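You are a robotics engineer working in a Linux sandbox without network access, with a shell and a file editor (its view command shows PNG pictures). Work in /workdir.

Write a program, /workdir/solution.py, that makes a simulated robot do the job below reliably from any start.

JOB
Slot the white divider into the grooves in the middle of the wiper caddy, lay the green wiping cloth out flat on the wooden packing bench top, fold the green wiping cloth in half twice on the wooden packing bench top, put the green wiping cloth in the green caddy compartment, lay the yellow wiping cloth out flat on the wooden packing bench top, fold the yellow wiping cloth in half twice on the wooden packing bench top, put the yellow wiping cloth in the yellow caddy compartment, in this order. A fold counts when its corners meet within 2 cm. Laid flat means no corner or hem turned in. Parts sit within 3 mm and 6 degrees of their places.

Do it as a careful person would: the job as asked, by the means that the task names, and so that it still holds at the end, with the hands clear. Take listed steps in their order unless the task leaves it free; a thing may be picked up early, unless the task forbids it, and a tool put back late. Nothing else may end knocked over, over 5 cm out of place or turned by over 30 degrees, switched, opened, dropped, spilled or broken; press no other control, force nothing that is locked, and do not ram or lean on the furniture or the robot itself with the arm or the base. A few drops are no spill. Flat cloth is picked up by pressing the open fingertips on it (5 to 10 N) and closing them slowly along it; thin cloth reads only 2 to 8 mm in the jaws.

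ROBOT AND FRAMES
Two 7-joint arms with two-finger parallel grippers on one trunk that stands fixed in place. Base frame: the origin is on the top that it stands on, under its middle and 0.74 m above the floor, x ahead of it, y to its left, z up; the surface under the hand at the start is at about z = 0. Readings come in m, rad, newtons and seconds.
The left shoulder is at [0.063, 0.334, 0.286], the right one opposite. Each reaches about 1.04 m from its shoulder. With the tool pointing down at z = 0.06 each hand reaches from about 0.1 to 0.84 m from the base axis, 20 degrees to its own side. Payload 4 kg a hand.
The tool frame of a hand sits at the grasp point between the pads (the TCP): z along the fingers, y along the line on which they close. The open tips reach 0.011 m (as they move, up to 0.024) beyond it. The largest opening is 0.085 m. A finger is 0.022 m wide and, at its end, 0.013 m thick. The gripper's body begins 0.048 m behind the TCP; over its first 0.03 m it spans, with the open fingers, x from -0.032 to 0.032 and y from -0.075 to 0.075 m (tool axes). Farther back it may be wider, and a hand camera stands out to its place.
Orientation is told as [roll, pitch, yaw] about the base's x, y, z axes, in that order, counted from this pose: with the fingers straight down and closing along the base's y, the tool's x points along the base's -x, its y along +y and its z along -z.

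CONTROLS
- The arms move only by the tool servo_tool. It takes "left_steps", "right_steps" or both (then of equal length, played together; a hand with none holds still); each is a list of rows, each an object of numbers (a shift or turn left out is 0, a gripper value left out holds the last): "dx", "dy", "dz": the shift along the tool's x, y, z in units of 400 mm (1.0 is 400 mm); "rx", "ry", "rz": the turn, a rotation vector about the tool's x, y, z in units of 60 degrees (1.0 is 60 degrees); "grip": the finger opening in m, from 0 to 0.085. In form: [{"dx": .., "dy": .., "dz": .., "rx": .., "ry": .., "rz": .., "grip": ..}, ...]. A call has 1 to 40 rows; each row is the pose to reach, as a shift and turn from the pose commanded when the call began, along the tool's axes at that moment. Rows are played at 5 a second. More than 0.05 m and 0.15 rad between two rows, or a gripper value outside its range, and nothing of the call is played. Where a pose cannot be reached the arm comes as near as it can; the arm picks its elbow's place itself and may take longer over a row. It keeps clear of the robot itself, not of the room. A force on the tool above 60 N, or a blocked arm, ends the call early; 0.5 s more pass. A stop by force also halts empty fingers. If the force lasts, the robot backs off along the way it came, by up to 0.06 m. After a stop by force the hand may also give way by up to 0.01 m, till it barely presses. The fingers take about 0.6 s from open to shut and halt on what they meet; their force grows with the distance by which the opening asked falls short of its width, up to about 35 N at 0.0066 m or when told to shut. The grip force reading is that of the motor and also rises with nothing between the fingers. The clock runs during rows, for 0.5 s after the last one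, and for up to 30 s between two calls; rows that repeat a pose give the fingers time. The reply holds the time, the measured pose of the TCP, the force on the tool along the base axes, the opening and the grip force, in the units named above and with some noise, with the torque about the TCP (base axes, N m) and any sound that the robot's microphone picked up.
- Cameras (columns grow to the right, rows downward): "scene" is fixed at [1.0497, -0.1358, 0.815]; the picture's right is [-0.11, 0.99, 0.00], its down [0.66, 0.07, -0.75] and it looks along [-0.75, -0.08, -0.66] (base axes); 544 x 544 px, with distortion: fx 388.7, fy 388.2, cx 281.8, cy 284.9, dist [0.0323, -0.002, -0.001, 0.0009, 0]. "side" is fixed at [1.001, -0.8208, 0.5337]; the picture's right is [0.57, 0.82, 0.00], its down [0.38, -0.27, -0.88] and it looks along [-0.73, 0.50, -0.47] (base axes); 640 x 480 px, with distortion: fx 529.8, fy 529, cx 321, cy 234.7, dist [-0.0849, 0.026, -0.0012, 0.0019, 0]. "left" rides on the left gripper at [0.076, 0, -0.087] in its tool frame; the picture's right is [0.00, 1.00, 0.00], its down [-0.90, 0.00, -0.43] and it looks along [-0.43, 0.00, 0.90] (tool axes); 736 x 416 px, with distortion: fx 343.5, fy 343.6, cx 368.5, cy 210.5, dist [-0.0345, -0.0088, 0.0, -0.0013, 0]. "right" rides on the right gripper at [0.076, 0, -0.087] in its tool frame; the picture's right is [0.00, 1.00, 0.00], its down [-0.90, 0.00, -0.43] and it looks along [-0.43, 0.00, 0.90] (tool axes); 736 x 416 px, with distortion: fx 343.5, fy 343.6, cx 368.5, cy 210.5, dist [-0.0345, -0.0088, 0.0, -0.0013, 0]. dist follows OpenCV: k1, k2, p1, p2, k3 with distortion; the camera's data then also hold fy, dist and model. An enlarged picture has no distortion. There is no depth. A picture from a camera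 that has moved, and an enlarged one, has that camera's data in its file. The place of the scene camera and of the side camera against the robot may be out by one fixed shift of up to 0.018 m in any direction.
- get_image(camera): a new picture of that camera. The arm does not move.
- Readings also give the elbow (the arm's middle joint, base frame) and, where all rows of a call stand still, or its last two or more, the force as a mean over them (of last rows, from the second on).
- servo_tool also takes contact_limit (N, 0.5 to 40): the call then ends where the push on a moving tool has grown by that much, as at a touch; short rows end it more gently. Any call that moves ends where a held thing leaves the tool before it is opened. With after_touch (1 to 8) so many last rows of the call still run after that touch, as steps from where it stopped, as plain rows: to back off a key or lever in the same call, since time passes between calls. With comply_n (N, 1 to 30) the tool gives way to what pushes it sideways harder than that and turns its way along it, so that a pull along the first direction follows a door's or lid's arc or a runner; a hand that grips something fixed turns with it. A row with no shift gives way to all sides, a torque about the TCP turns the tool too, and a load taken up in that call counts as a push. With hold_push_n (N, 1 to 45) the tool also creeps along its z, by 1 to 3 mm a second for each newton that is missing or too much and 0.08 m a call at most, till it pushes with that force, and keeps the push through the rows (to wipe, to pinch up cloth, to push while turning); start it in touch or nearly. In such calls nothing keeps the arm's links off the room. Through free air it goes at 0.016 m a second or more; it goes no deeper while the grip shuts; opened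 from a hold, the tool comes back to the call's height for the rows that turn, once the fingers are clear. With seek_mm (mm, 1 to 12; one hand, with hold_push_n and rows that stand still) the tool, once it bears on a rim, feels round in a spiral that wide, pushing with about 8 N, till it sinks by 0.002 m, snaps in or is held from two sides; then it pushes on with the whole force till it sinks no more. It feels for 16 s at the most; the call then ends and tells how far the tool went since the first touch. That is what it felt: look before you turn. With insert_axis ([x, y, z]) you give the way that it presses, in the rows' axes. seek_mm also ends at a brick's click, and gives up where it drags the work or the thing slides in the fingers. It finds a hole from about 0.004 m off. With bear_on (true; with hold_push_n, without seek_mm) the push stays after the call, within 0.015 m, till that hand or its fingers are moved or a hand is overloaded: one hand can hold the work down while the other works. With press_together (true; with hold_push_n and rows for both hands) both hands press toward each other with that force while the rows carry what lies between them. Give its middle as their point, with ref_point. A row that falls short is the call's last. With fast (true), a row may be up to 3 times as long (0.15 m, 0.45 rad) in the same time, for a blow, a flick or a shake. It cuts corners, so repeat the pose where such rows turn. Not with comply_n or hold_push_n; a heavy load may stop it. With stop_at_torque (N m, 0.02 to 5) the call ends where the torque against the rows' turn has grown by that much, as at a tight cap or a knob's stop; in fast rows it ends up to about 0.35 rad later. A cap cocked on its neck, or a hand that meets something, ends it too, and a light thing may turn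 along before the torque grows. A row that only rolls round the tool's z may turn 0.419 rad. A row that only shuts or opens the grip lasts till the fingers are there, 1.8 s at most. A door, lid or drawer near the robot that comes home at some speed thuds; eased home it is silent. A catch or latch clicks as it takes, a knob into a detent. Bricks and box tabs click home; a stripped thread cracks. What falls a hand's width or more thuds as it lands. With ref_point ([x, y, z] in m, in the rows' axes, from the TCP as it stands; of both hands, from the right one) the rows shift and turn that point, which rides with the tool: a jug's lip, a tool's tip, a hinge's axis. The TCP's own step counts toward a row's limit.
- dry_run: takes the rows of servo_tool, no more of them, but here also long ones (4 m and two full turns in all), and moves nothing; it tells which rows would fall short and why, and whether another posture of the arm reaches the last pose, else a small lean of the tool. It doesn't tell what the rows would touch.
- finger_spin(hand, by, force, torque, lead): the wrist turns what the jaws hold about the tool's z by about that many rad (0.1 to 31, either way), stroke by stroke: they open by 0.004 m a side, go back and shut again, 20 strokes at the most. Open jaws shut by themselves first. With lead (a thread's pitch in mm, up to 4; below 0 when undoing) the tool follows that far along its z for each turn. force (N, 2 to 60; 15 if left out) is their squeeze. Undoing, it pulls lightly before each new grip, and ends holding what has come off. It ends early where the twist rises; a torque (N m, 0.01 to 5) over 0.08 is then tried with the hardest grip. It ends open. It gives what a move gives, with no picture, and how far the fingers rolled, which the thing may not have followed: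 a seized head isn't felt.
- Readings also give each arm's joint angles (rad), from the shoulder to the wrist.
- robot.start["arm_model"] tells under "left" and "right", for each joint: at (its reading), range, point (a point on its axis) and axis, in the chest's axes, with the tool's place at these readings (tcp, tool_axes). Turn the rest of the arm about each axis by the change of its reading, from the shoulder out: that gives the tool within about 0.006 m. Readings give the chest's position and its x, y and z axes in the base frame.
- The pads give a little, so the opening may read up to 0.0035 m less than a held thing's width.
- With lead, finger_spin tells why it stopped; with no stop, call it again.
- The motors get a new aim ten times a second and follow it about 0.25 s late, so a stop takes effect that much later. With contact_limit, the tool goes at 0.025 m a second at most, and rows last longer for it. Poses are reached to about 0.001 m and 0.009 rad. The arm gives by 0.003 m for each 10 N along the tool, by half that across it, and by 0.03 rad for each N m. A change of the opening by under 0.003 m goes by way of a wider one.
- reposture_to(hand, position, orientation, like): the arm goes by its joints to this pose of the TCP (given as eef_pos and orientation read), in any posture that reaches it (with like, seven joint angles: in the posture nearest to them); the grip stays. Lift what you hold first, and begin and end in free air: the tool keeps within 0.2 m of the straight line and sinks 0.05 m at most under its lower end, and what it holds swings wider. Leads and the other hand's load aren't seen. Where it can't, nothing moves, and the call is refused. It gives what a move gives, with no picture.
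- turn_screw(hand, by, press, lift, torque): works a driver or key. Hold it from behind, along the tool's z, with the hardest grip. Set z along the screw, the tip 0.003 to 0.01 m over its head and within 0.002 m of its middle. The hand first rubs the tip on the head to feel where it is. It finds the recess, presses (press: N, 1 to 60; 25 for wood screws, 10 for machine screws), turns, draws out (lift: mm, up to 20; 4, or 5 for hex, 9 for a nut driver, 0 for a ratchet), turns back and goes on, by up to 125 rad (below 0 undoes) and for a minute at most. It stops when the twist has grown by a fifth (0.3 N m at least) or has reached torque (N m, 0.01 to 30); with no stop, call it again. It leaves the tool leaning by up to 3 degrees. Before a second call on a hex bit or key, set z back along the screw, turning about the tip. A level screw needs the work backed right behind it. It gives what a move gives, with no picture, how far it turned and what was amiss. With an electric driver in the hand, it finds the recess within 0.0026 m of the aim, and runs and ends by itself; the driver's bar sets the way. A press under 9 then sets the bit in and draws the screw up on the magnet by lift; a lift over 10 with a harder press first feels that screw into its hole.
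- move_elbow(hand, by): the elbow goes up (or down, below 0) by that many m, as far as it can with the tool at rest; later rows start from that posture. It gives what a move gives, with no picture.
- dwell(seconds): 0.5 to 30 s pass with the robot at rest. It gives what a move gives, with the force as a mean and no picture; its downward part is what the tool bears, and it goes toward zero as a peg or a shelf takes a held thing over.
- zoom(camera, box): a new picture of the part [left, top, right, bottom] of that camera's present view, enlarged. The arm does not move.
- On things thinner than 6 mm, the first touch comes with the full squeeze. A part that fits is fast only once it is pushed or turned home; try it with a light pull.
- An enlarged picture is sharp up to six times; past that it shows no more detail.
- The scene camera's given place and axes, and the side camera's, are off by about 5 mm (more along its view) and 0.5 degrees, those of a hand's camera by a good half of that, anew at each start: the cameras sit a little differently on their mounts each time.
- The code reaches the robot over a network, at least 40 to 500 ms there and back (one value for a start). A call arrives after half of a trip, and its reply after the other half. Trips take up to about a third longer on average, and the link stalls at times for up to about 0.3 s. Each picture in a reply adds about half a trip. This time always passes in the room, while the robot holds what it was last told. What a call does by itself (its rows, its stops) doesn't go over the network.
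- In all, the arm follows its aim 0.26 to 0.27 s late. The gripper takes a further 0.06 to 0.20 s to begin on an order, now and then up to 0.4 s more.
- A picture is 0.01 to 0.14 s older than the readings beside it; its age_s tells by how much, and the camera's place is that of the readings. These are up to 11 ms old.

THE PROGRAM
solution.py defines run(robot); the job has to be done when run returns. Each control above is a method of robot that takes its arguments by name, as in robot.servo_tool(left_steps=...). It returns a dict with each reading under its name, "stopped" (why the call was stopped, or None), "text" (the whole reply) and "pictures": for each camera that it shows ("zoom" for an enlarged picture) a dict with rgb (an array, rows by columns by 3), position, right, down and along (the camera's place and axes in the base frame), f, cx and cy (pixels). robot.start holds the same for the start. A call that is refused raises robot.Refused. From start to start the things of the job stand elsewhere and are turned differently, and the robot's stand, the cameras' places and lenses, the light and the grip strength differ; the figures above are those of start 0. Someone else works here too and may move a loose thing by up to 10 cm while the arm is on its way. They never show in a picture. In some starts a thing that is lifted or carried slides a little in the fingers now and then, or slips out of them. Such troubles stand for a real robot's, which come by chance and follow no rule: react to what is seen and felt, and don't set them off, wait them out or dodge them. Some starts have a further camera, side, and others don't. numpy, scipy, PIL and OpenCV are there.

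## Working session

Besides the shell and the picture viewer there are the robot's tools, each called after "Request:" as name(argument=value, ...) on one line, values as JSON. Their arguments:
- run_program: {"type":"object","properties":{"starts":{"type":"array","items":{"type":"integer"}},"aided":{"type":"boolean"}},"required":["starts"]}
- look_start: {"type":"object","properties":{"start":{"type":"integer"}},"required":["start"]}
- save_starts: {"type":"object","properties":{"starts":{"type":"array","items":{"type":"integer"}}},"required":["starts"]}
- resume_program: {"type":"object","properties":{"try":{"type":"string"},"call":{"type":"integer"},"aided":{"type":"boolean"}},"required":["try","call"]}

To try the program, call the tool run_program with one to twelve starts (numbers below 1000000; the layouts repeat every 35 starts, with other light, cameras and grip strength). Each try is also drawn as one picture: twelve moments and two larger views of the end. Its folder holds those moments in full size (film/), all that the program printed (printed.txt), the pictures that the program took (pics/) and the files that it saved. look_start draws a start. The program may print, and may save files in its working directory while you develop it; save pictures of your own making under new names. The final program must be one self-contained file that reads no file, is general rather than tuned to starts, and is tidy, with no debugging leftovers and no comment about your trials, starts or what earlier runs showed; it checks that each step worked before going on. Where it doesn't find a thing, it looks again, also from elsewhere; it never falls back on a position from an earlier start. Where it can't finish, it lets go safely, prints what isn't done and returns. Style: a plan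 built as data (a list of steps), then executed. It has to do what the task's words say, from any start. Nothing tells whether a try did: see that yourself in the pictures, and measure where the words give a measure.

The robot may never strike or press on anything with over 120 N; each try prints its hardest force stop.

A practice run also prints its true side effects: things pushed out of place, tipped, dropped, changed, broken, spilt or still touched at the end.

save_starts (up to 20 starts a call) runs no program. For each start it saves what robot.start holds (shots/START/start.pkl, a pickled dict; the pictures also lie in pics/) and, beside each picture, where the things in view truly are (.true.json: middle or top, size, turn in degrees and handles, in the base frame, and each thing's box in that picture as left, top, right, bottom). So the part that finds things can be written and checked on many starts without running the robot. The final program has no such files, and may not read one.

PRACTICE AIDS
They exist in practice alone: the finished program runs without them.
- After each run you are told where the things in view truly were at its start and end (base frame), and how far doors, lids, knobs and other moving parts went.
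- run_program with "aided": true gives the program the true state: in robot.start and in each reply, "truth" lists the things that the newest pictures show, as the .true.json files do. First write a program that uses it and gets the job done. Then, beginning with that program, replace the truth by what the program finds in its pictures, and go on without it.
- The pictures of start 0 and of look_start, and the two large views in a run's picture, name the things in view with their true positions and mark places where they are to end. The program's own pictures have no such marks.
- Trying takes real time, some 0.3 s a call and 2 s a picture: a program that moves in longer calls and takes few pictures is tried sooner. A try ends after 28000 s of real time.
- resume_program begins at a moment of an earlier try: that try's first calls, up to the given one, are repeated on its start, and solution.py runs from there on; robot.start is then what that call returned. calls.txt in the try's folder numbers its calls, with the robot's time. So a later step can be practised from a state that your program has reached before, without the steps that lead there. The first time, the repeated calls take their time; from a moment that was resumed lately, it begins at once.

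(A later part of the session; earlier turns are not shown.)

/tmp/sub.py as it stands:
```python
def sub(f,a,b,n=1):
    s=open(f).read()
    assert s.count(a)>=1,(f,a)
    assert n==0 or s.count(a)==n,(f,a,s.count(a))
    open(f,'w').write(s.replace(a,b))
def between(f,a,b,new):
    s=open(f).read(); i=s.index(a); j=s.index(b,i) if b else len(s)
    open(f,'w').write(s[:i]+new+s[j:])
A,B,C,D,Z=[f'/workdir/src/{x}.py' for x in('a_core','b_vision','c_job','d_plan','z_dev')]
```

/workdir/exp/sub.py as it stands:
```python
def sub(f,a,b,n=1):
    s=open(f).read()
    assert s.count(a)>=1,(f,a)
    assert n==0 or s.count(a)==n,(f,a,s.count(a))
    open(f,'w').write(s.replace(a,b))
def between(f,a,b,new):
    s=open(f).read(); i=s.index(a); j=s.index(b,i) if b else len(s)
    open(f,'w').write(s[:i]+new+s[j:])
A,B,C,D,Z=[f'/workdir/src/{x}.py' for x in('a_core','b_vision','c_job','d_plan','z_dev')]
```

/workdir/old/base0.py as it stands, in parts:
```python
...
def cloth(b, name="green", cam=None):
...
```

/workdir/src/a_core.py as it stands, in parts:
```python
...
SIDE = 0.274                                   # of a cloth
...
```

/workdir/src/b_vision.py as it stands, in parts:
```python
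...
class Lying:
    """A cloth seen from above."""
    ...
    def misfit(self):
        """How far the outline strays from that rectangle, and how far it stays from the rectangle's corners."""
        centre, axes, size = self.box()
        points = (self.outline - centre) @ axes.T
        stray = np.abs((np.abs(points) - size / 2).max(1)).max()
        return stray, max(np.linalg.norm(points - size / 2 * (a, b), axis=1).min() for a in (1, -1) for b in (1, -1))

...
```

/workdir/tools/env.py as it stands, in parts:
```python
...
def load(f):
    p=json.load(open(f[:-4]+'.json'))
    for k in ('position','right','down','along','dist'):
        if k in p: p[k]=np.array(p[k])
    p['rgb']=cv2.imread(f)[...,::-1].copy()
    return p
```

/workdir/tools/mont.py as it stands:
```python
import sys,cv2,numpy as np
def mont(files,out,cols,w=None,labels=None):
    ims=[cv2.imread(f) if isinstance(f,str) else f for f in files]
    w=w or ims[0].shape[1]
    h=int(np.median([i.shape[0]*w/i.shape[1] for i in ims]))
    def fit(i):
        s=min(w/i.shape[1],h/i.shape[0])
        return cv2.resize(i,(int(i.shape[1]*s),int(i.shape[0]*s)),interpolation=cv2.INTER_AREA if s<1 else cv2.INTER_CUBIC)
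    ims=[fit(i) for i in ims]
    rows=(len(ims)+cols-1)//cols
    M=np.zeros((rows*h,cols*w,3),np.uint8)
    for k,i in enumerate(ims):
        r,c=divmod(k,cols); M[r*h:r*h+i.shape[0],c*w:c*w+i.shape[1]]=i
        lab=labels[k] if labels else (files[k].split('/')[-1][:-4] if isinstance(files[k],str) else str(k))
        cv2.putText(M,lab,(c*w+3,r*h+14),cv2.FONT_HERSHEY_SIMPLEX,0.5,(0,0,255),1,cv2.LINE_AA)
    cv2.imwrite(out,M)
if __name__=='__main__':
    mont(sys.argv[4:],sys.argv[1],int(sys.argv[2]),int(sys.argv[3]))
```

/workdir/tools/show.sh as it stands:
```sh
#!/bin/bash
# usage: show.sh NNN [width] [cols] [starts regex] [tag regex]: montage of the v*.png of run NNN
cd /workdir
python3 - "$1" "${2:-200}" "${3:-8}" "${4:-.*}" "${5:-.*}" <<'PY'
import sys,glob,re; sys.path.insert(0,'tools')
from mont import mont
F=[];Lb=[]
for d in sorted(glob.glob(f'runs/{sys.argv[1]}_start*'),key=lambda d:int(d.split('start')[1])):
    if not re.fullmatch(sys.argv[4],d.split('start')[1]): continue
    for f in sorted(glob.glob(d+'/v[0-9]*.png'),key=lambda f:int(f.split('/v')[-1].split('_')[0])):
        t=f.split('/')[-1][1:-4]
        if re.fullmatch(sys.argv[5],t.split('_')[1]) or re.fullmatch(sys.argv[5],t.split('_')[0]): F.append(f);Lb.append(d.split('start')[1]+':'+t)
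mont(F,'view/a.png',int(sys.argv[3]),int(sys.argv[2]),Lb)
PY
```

View /workdir/view/a.png

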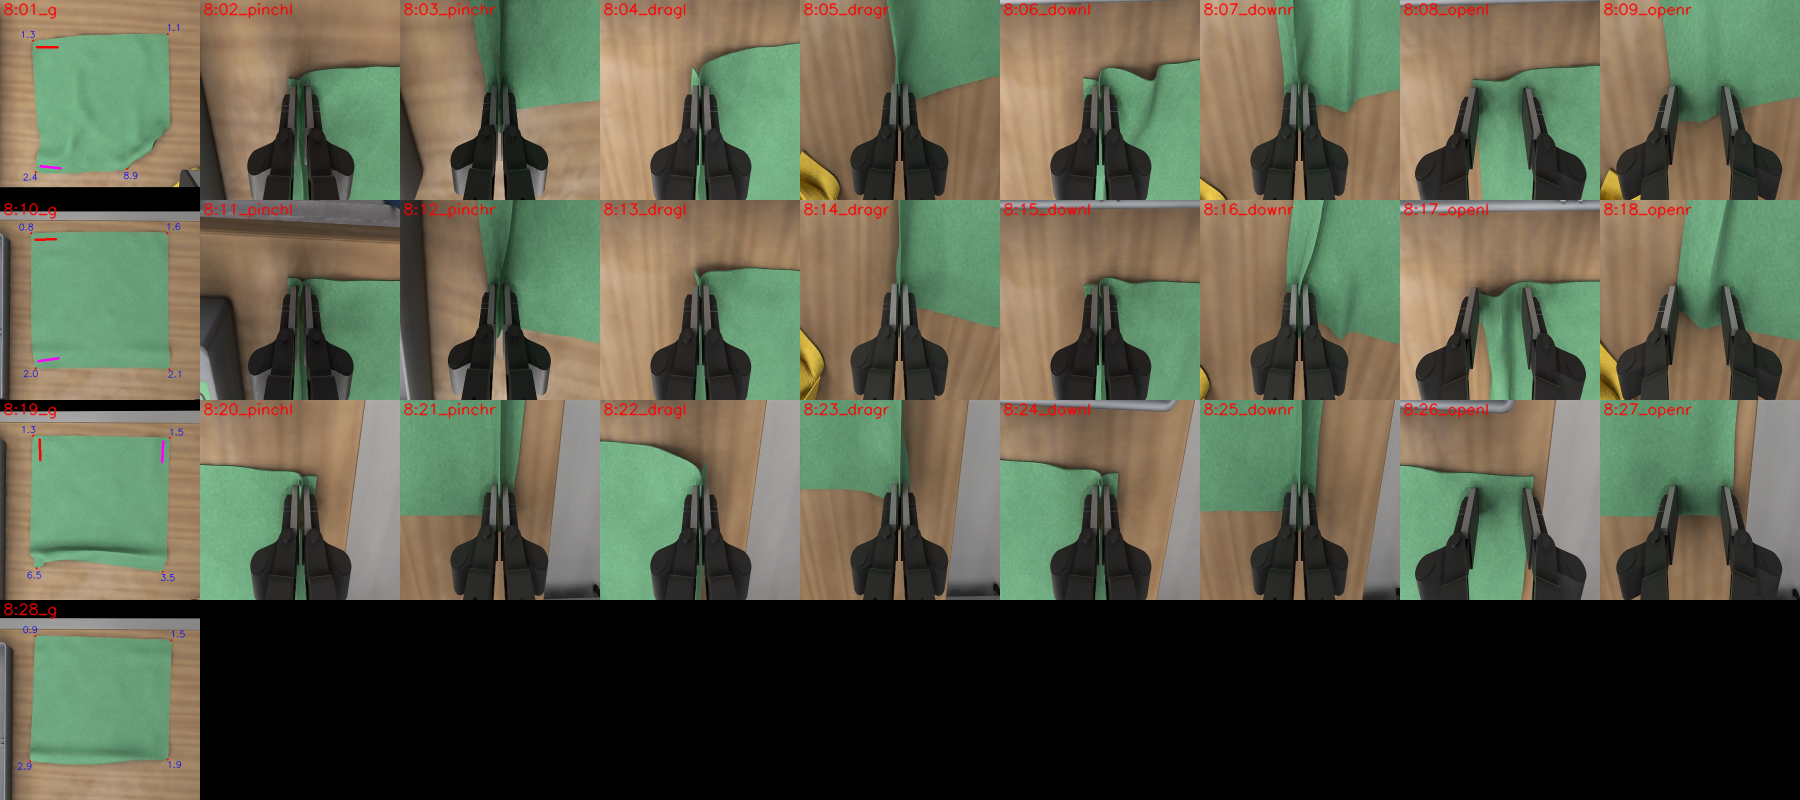

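```bash
cd /workdir; tools/show.sh 043 200 8 '8|10' 'y|g'; cp view/a.png view/b.png; tools/show.sh 033 200 8 '2|3' 'g'; python3 tools/brief.py 043 8 | cut -c1-200 | sed -n 2,40p
```

```text
== 8 in 0.016 seated [0.0001,-0.0003,-0.0001,-0.001]
66 #1g a0.43 R c4.6 s0.21 t-0.1 w-1 g2.1/7.2
102 #2g a0.82 R c3.3 s0.27 t-0.0 w1 g2.0/3.9
139 #3g a0.95 268,273 m20,29 r0.26 R c2.2 s0.23 t-0.0 w-1 g2.5/6.3
174 #4g a0.99 274,272 m16,23 r0.09 R c2.4 s0.27 t1.6 w-1 g5.1/2.4
209 #5g a0.91 263,270 m15,17 r0.46 R c3.1 s0.27 t0.1 w1 g6.7/2.2
242 #6g a0.91 262,272 m27,30 r0.30 R c3.2 s0.27 t-1.6 w-1 g2.3/2.4
275 #7g a0.98 273,270 m6,7 r0.08 FLAT g6.5/2.4
303 #8g a0.49 138,270 m5,5 r0.09 FOLD extra [0.002,-0.001] g8.1
334 #10g a0.22 130,135 m9,12 r0.27 FOLD extra [-0.005,-0.002]
349 #13g a0.22 130,133 m10,12 r0.27 g7.3
373 #17g a0.24 138,134 m9,12 r0.40 STOW off [-0.006,0.001] [0.004,0.005]
376 #20y a0.26 PICK flaw 2.06 left g6.1
   394 !left p=[0.076,-0.128,0.049] miss=0.447 0.07 f=[-0.1,-0.3,-0.4] gap=0.0 q=[1.13,0.76,-0.64,1.78,0.6,0.81,-1.29] stopped in row 3 (left hand): the held thing left the tool TROUBLE stopped in row
410 #21y a0.27 PICK flaw 3.889 right g8.4
446 #22y a0.23 PICK flaw 2.309 right g2.0
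480 #23y a0.41 R c6.1 s0.27 t1.1 w1 g0.1/2.3 TROUBLE a pinch missed the cloth
507 #24y a0.41 R c7.7 s0.15 t1.0 w1 g1.8/5.9
544 #25y a0.41 R c9.8 s0.20 t0.1 w1 g2.1/8.6
580 #26y a0.73 R c3.4 s0.25 t0.1 w-1 g5.6/6.1
617 #27y a0.95 267,271 m11,14 r0.27 R c2.8 s0.27 t0.0 w1 g5.5/6.8
650 #28y a0.91 262,271 m13,15 r0.44 R c2.3 s0.27 t0.1 w-1 g2.4/6.0
684 #29y a0.99 273,274 m5,6 r0.15 FLAT g2.2/2.4
708 #30y a0.49 138,273 m8,6 r0.37 FOLD extra [0.002,-0.001] g6.3
740 #32y a0.27 138,152 m15,15 r0.24 FOLD extra [0.001,0.015] FAILED the corners do not meet
749 #35y a0.27 138,154 m15,15 r0.26 R c7.7 s0.13 t-1.4 w-1 g4.8/5.4
788 #36y a0.31 R c10.0 s0.14 t-1.6 w-1 g2.3/5.9
831 #37y a0.60 R c4.6 s0.22 t1.5 w-1 g2.1/5.5
869 #38y a0.93 266,270 m15,20 r0.31 R c3.8 s0.22 t1.5 w-1 g5.4/5.7
905 #39y a0.96 271,272 m20,29 r0.34 R c3.1 s0.27 t1.6 w-1 g2.5/2.1
935 #40y a0.94 264,274 m17,23 r0.50 R c4.4 s0.27 t-0.1 w1 g6.8/7.5
   951 !left p=[0.505,0.191,0.036] miss=0.287 0.11 f=[1.4,0.6,1.6] gap=0.0 q=[0.52,0.69,0.32,1.79,-0.32,0.7,-1.78] stopped in row 3 (left hand): the held thing left the tool
   951 !right p=[0.53,-0.041,0.038] miss=0.296 0.11 f=[1.2,0.1,3.6] gap=0.0024 q=[0.35,0.86,-0.36,1.43,0.35,0.91,0.81] stopped in row 3 (left hand): the held thing left the tool TROUBLE stopped in row
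972 #41y a0.76 R c3.2 s0.21 t-0.8 w-1 g5.6/2.4
1011 #42y a0.99 277,273 m27,37 r0.38 R c3.6 s0.27 t-1.6 w-1 g2.5/5.6
1048 #43y a0.99 276,275 m27,38 r0.25 R c3.0 s0.27 t-1.5 w-1 g4.6/2.3
1084 #44y a0.94 270,271 m28,38 r0.27 R c2.4 s0.28 t1.6 w-1 g6.3/2.2
1121 #45y a0.98 272,276 m28,39 r0.27 R c4.1 s0.27 t-1.5 w-1 g4.6/2.2 FAILED the yellow cloth would not lie flat
```

View /workdir/view/b.png

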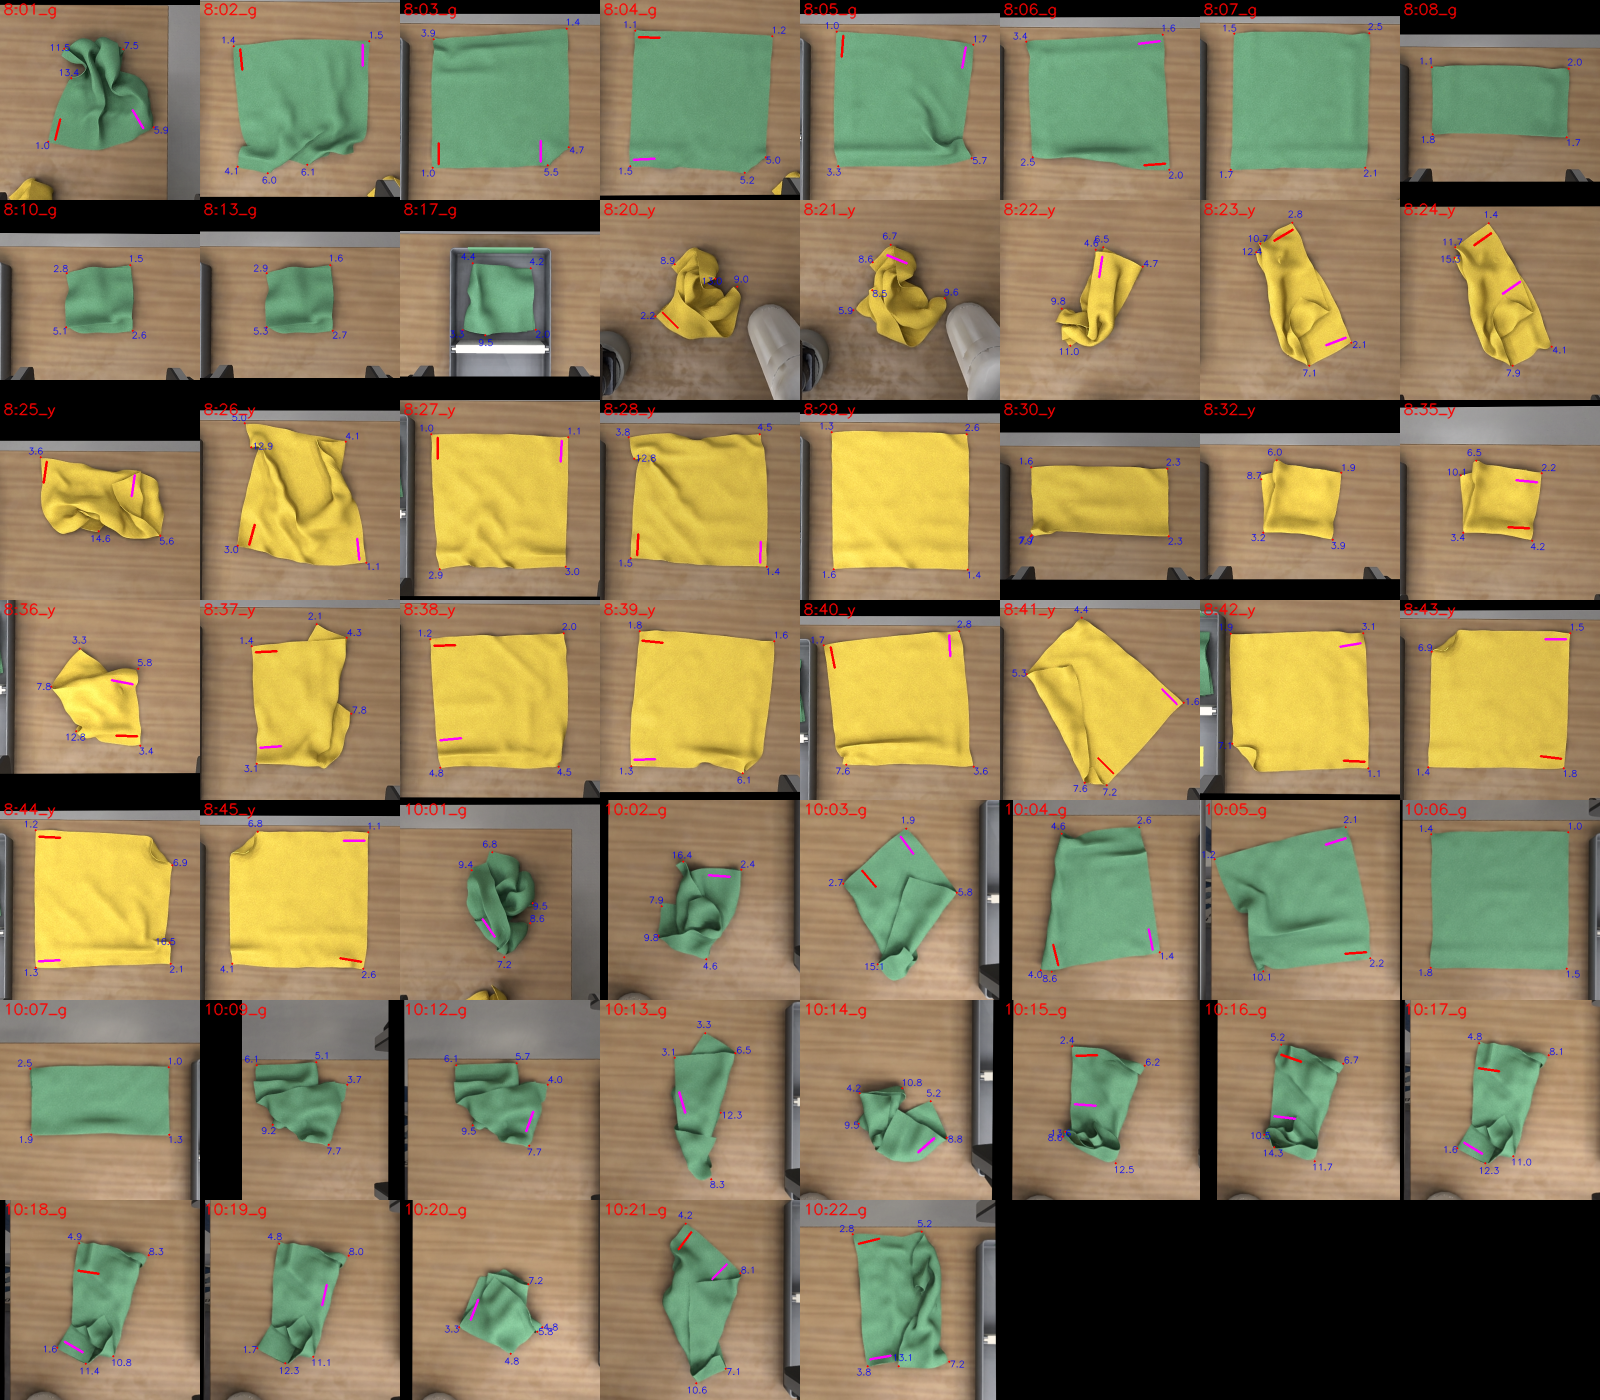

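View /workdir/view/a.png

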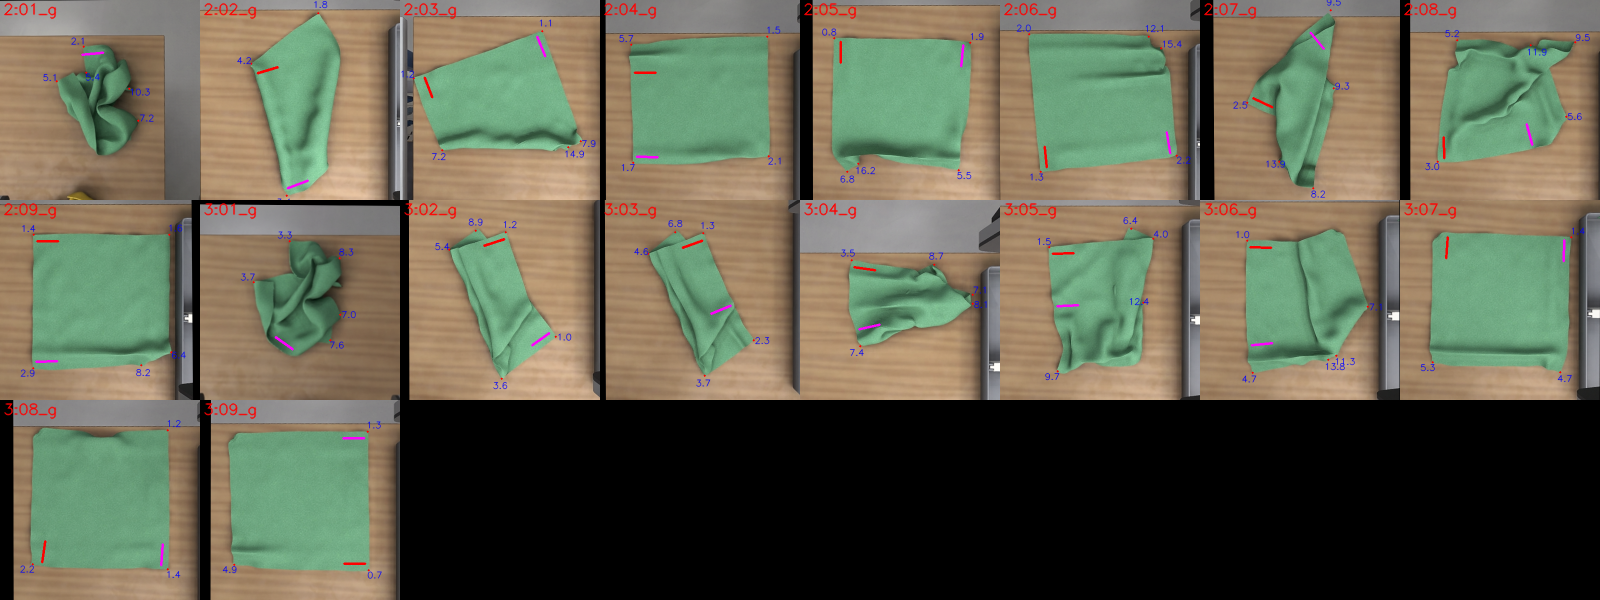

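```bash
cd /workdir; sed -n '/look 13/,$p' runs/043_start10/log.txt | cut -c1-330; python3 tools/brief.py 043 9 | cut -c1-200; cat tools/env.py
```

```text
[393] look 13 g area 0.299 at [0.345, 0.179] flaws [3.1, 3.3, 6.5, 8.3] hems [18.1] box [0.259, 0.105] misfit [0.039, 0.054] relief 0.75
[393] PICK flaw 1.751 right
[410] pinch [('r', [0.34, 0.218, 0.004], [0.0, -0.0], 0.0059)]
[434] look 14 g area 0.235 at [0.243, 0.153] flaws [4.2, 5.2, 8.8, 9.5] hems [16.8] box [0.161, 0.135] misfit [0.055, 0.035] relief 0.74
[434] PICK flaw 3.437 right
[445] pinch [('r', [0.205, 0.103, 0.003], [0.0, 0.0], 0.0039)]
[469] look 15 g area 0.323 at [0.299, 0.209] flaws [2.4, 6.2, 8.6, 12.5] hems [6.9] box [0.204, 0.133] misfit [0.03, 0.03] relief 0.87
[469] RELAY cost 6.752 span 0.134 turn 1.596 way -1.0
[486] pinch [('l', [0.388, 0.235, 0.004], [-0.26, -0.005], 0.008), ('r', [0.292, 0.238, 0.005], [0.259, -0.019], 0.0075)]
[488]   !left p=[0.387, 0.236, 0.036] miss=0.264 1.59 f=[0.4, 0.2, 1.0] gap=0.002 q=[0.08, 0.66, -0.22, 1.91, 0.1, 0.84, -0.37] stopped in row 3 (right hand): the held thing left the tool; the commanded pose is now the measured one
[488]   !right p=[0.293, 0.241, 0.038] miss=0.297 1.60 f=[1.5, 0.8, 2.9] gap=0.0 q=[1.43, 0.92, 0.22, 1.29, 0.11, 0.88, -1.44] stopped in row 3 (right hand): the held thing left the tool; the commanded pose is now the measured one
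[488] TROUBLE stopped in row 3 (right hand): the held thing left the tool; the commanded pose is now the measured one
[491]   !right p=[0.292, 0.239, 0.121] miss=0.029 0.00 f=[-0.3, 0.1, 0.3] gap=0.0501 q=[1.22, 0.82, -0.21, 1.2, 0.45, 1.12, -1.62] None
[498] look 16 g area 0.309 at [0.296, 0.216] flaws [5.2, 6.7, 10.5, 11.7] hems [10.5] box [0.204, 0.125] misfit [0.022, 0.025] relief 0.86
[498] RELAY cost 12.368 span 0.162 turn 1.711 way -1.0
[515] pinch [('l', [0.38, 0.235, 0.003], [-0.132, 0.045], 0.0051), ('r', [0.264, 0.249, 0.005], [0.198, -0.026], 0.0007)]
[517] TROUBLE a pinch missed the cloth
[532] look 17 g area 0.351 at [0.291, 0.217] flaws [1.6, 4.8, 8.1, 11.0] hems [6.4] box [0.228, 0.125] misfit [0.02, 0.019] relief 0.75
[532] RELAY cost 7.301 span 0.178 turn 1.784 way -1.0
[540]   !left p=[0.346, 0.23, 0.136] miss=0.131 0.22 f=[0.3, -0.1, -0.1] gap=0.0413 q=[1.08, 0.28, 0.93, 2.19, -0.32, 0.82, -0.01] stopped in row 18 (left hand): the arm was blocked (arm near the other arm); the commanded pose is now the measured one
[540]   !right p=[0.234, 0.187, 0.129] miss=0.153 0.13 f=[0.6, 1.0, -0.4] gap=0.0421 q=[1.17, 0.68, -0.18, 1.42, 0.18, 1.03, -1.82] stopped in row 18 (left hand): the arm was blocked (arm near the other arm); the commanded pose is now the measured one
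[540] TROUBLE stopped in row 18 (left hand): the arm was blocked (arm near the other arm); the commanded pose is now the measured one
[554] settle left [0.1, 0.6, 1.0, 1.2, -0.5, 1.6, 0.3] [-0.5, 0.4, 0.0, 1.2, 0.0, 1.5, 0.3] [-0.3, 0.4, 0.3, 1.2, -0.1, 1.5, -0.0]
[558] look 18 g area 0.351 at [0.292, 0.217] flaws [1.6, 4.9, 8.3, 10.8] hems [6.5] box [0.228, 0.125] misfit [0.02, 0.019] relief 0.76
[558] RELAY cost 10.873 span 0.172 turn 1.786 way -1.0
[565]   !left p=[0.342, 0.235, 0.121] miss=0.115 0.14 f=[-0.6, 0.0, 0.1] gap=0.0416 q=[0.99, 0.28, 0.8, 2.23, -0.28, 0.74, -0.01] None
[565]   !right p=[0.228, 0.205, 0.12] miss=0.133 0.12 f=[-0.1, 0.6, 0.6] gap=0.0416 q=[1.29, 0.76, -0.07, 1.27, 0.17, 1.15, -1.84] None
[565] TROUBLE an arm fell short of its pose
[576] settle left [0.1, 0.5, 1.0, 1.2, -0.4, 1.6, 0.2] [-0.5, 0.4, 0.0, 1.2, 0.0, 1.5, 0.2] [-0.3, 0.4, 0.2, 1.2, -0.1, 1.5, -0.1]
[579] look 19 g area 0.351 at [0.291, 0.217] flaws [1.7, 4.8, 8.0, 11.1] hems [6.5] box [0.228, 0.126] misfit [0.02, 0.019] relief 0.75
[579] PICK flaw 1.649 right
[595] pinch [('r', [0.303, 0.171, 0.002], [0.0, 0.0], 0.0056)]
[616] look 20 g area 0.225 at [0.271, 0.207] flaws [3.3, 4.8, 4.8, 5.8] hems [] box [0.141, 0.141] misfit [0.037, 0.048] relief 0.55
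[616] PICK flaw 2.679 right
[629] pinch [('r', [0.275, 0.261, 0.003], [-0.0, -0.0], 0.0026)]
[651] look 21 g area 0.394 at [0.338, 0.177] flaws [4.2, 7.1, 8.1, 10.6] hems [8.8] box [0.27, 0.137] misfit [0.046, 0.065] relief 0.75
[651] RELAY cost 9.93 span 0.134 turn 0.729 way 1.0
[662] pinch [('l', [0.457, 0.206, 0.005], [-0.17, -0.223], 0.002), ('r', [0.399, 0.142, 0.004], [0.198, 0.198], 0.0024)]
[685] look 22 g area 0.550 at [0.421, 0.161] flaws [2.8, 3.8, 5.2, 7.2] hems [4.6] box [0.267, 0.162] misfit [0.017, 0.023] relief 0.65
[685] RELAY cost 5.284 span 0.257 turn 1.462 way -1.0
[702] pinch [('l', [0.541, 0.222, 0.002], [0.0, 0.0], 0.0026), ('r', [0.308, 0.202, 0.002], [0.0, 0.0], 0.0046)]
[722] FAILED the green cloth would not lie flat

== 9 in 0.016 seated [-0.0,0.0,0.0004,-0.0014]
66 #1g a0.25 PICK flaw 2.083 right g4.2
108 #2g a0.51 R c9.0 s0.18 t-0.5 w1 g6.0/6.8
146 #3g a0.48 R c10.2 s0.18 t1.5 w-1 g4.8/4.2
184 #4g a0.80 R c4.2 s0.25 t-0.4 w1 g4.1/4.9
222 #5g a0.97 274,272 m16,16 r0.18 R c3.5 s0.24 t-1.5 w-1 g3.9/3.5
266 #6g a0.89 R c2.8 s0.27 t-1.7 w-1 g2.1/2.3
302 #7g a0.98 274,274 m19,9 r0.29 R c2.7 s0.27 t-0.0 w1 g1.8/3.6
337 #8g a0.82 R c1.5 s0.27 t0.0 w-1 g2.4/2.4
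371 #9g a0.76 206,276 m7,7 r0.43 R c2.6 s0.27 t-0.0 w1 g2.4/5.3
409 #10g a0.92 253,275 m7,5 r0.17 R c4.1 s0.25 t1.7 w-1 g2.1/6.3
444 #11g a0.92 270,256 m7,8 r0.20 R c3.8 s0.27 t1.5 w-1 g4.6/4.6 FAILED the green cloth would not lie flat
import sys,glob,pickle,json; sys.path.insert(0,'/workdir/tools')
for _f in ('a_core','b_vision','c_job','d_plan'):
    exec(open(f'/workdir/src/{_f}.py').read())
np.set_printoptions(precision=3, suppress=True, linewidth=200)
from mont import mont
def r3(x): return np.round(np.array(x, float), 3).tolist()
def load(f):
    p=json.load(open(f[:-4]+'.json'))
    for k in ('position','right','down','along','dist'):
        if k in p: p[k]=np.array(p[k])
    p['rgb']=cv2.imread(f)[...,::-1].copy()
    return p
```

```bash
cd /workdir; cp -r src old/src_1830; python3 - <<'E'
exec(open('/tmp/sub.py').read())
between(B,'    def relief(self):',None,'''    def creases(self):
        """The shading by creases and lumps, cell by cell."""
        inner = ndimage.binary_erosion(self.mask, iterations=6).astype(np.float32)
        level = cv2.GaussianBlur(self.shade * inner, (0, 0), 20) / (cv2.GaussianBlur(inner, (0, 0), 20) + 1e-6)
        return (self.shade - level) * inner

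    def relief(self):
        return float(np.percentile(np.abs(self.creases())[self.mask], 99.8))

    def lump(self):
        """The place of the strongest crease, and the way across it that leads off the cloth."""
        creases = self.creases()
        strength = cv2.GaussianBlur(creases ** 2, (0, 0), 6)
        place = self.map.xy[np.unravel_index(strength.argmax(), strength.shape)]
        near = ndimage.binary_erosion(self.mask, iterations=8) & (np.linalg.norm(self.map.xy - place, axis=-1) < 0.025)
        slopes = np.stack(np.gradient(cv2.GaussianBlur(creases, (0, 0), 1.5))[::-1], -1)[near]
        way = np.linalg.eigh(slopes.T @ slopes)[1][:, 1]
        return place, way * np.sign(way @ (place - self.centre))
''')
E
cat > tools/views.py <<'E'
exec(open('/workdir/tools/env.py').read())
def view_of(f):
    pic,colour,centre,z=pickle.load(open(f,'rb')); pic['rgb']=cv2.imdecode(pic['rgb'],1)
    return Lying(pic,colour,centre,z),pic
def canvas(v,half=200):
    m=v.map
    im=np.ascontiguousarray(m.rgb[..., ::-1].transpose(1, 0, 2)[::-1, ::-1])
    P=lambda p: tuple(int(round(300 - x * 1000)) for x in (np.asarray(p)[:2] - m.centre)[::-1])
    x,y=np.clip(P(v.centre),half,600-half)
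    return im,P,(slice(y-half,y+half),slice(x-half,x+half))
def sheet(ims,cols,w,out='/workdir/view/a.png'):
    ims=[cv2.resize(i,(w,w),interpolation=cv2.INTER_AREA) for i in ims]
    ims+=[np.zeros_like(ims[0])]*(-len(ims)%cols)
    cv2.imwrite(out,np.vstack([np.hstack(ims[i:i+cols]) for i in range(0,len(ims),cols)]))
E
python3 - <<'E'
exec(open('/workdir/tools/views.py').read())
ims=[]
for f in sorted(glob.glob('/workdir/runs/04[34]_*/w*.pkl')):
    v,_=view_of(f)
    if v.area<0.84*SIDE**2: continue
    im,P,S=canvas(v,170); p,w=v.lump()
    cv2.arrowedLine(im,P(p-0.025*w),P(p+0.055*w),(0,0,255),2)
    im=im[S].copy(); cv2.putText(im,f"{f.split('start')[1][:-4]} {v.relief():.2f} b{v.misfit()[1]*1000:.0f}",(2,24),0,0.9,(255,0,0),2); ims.append(im)
sheet(ims,8,200)
E
```

```text
(no output)
```

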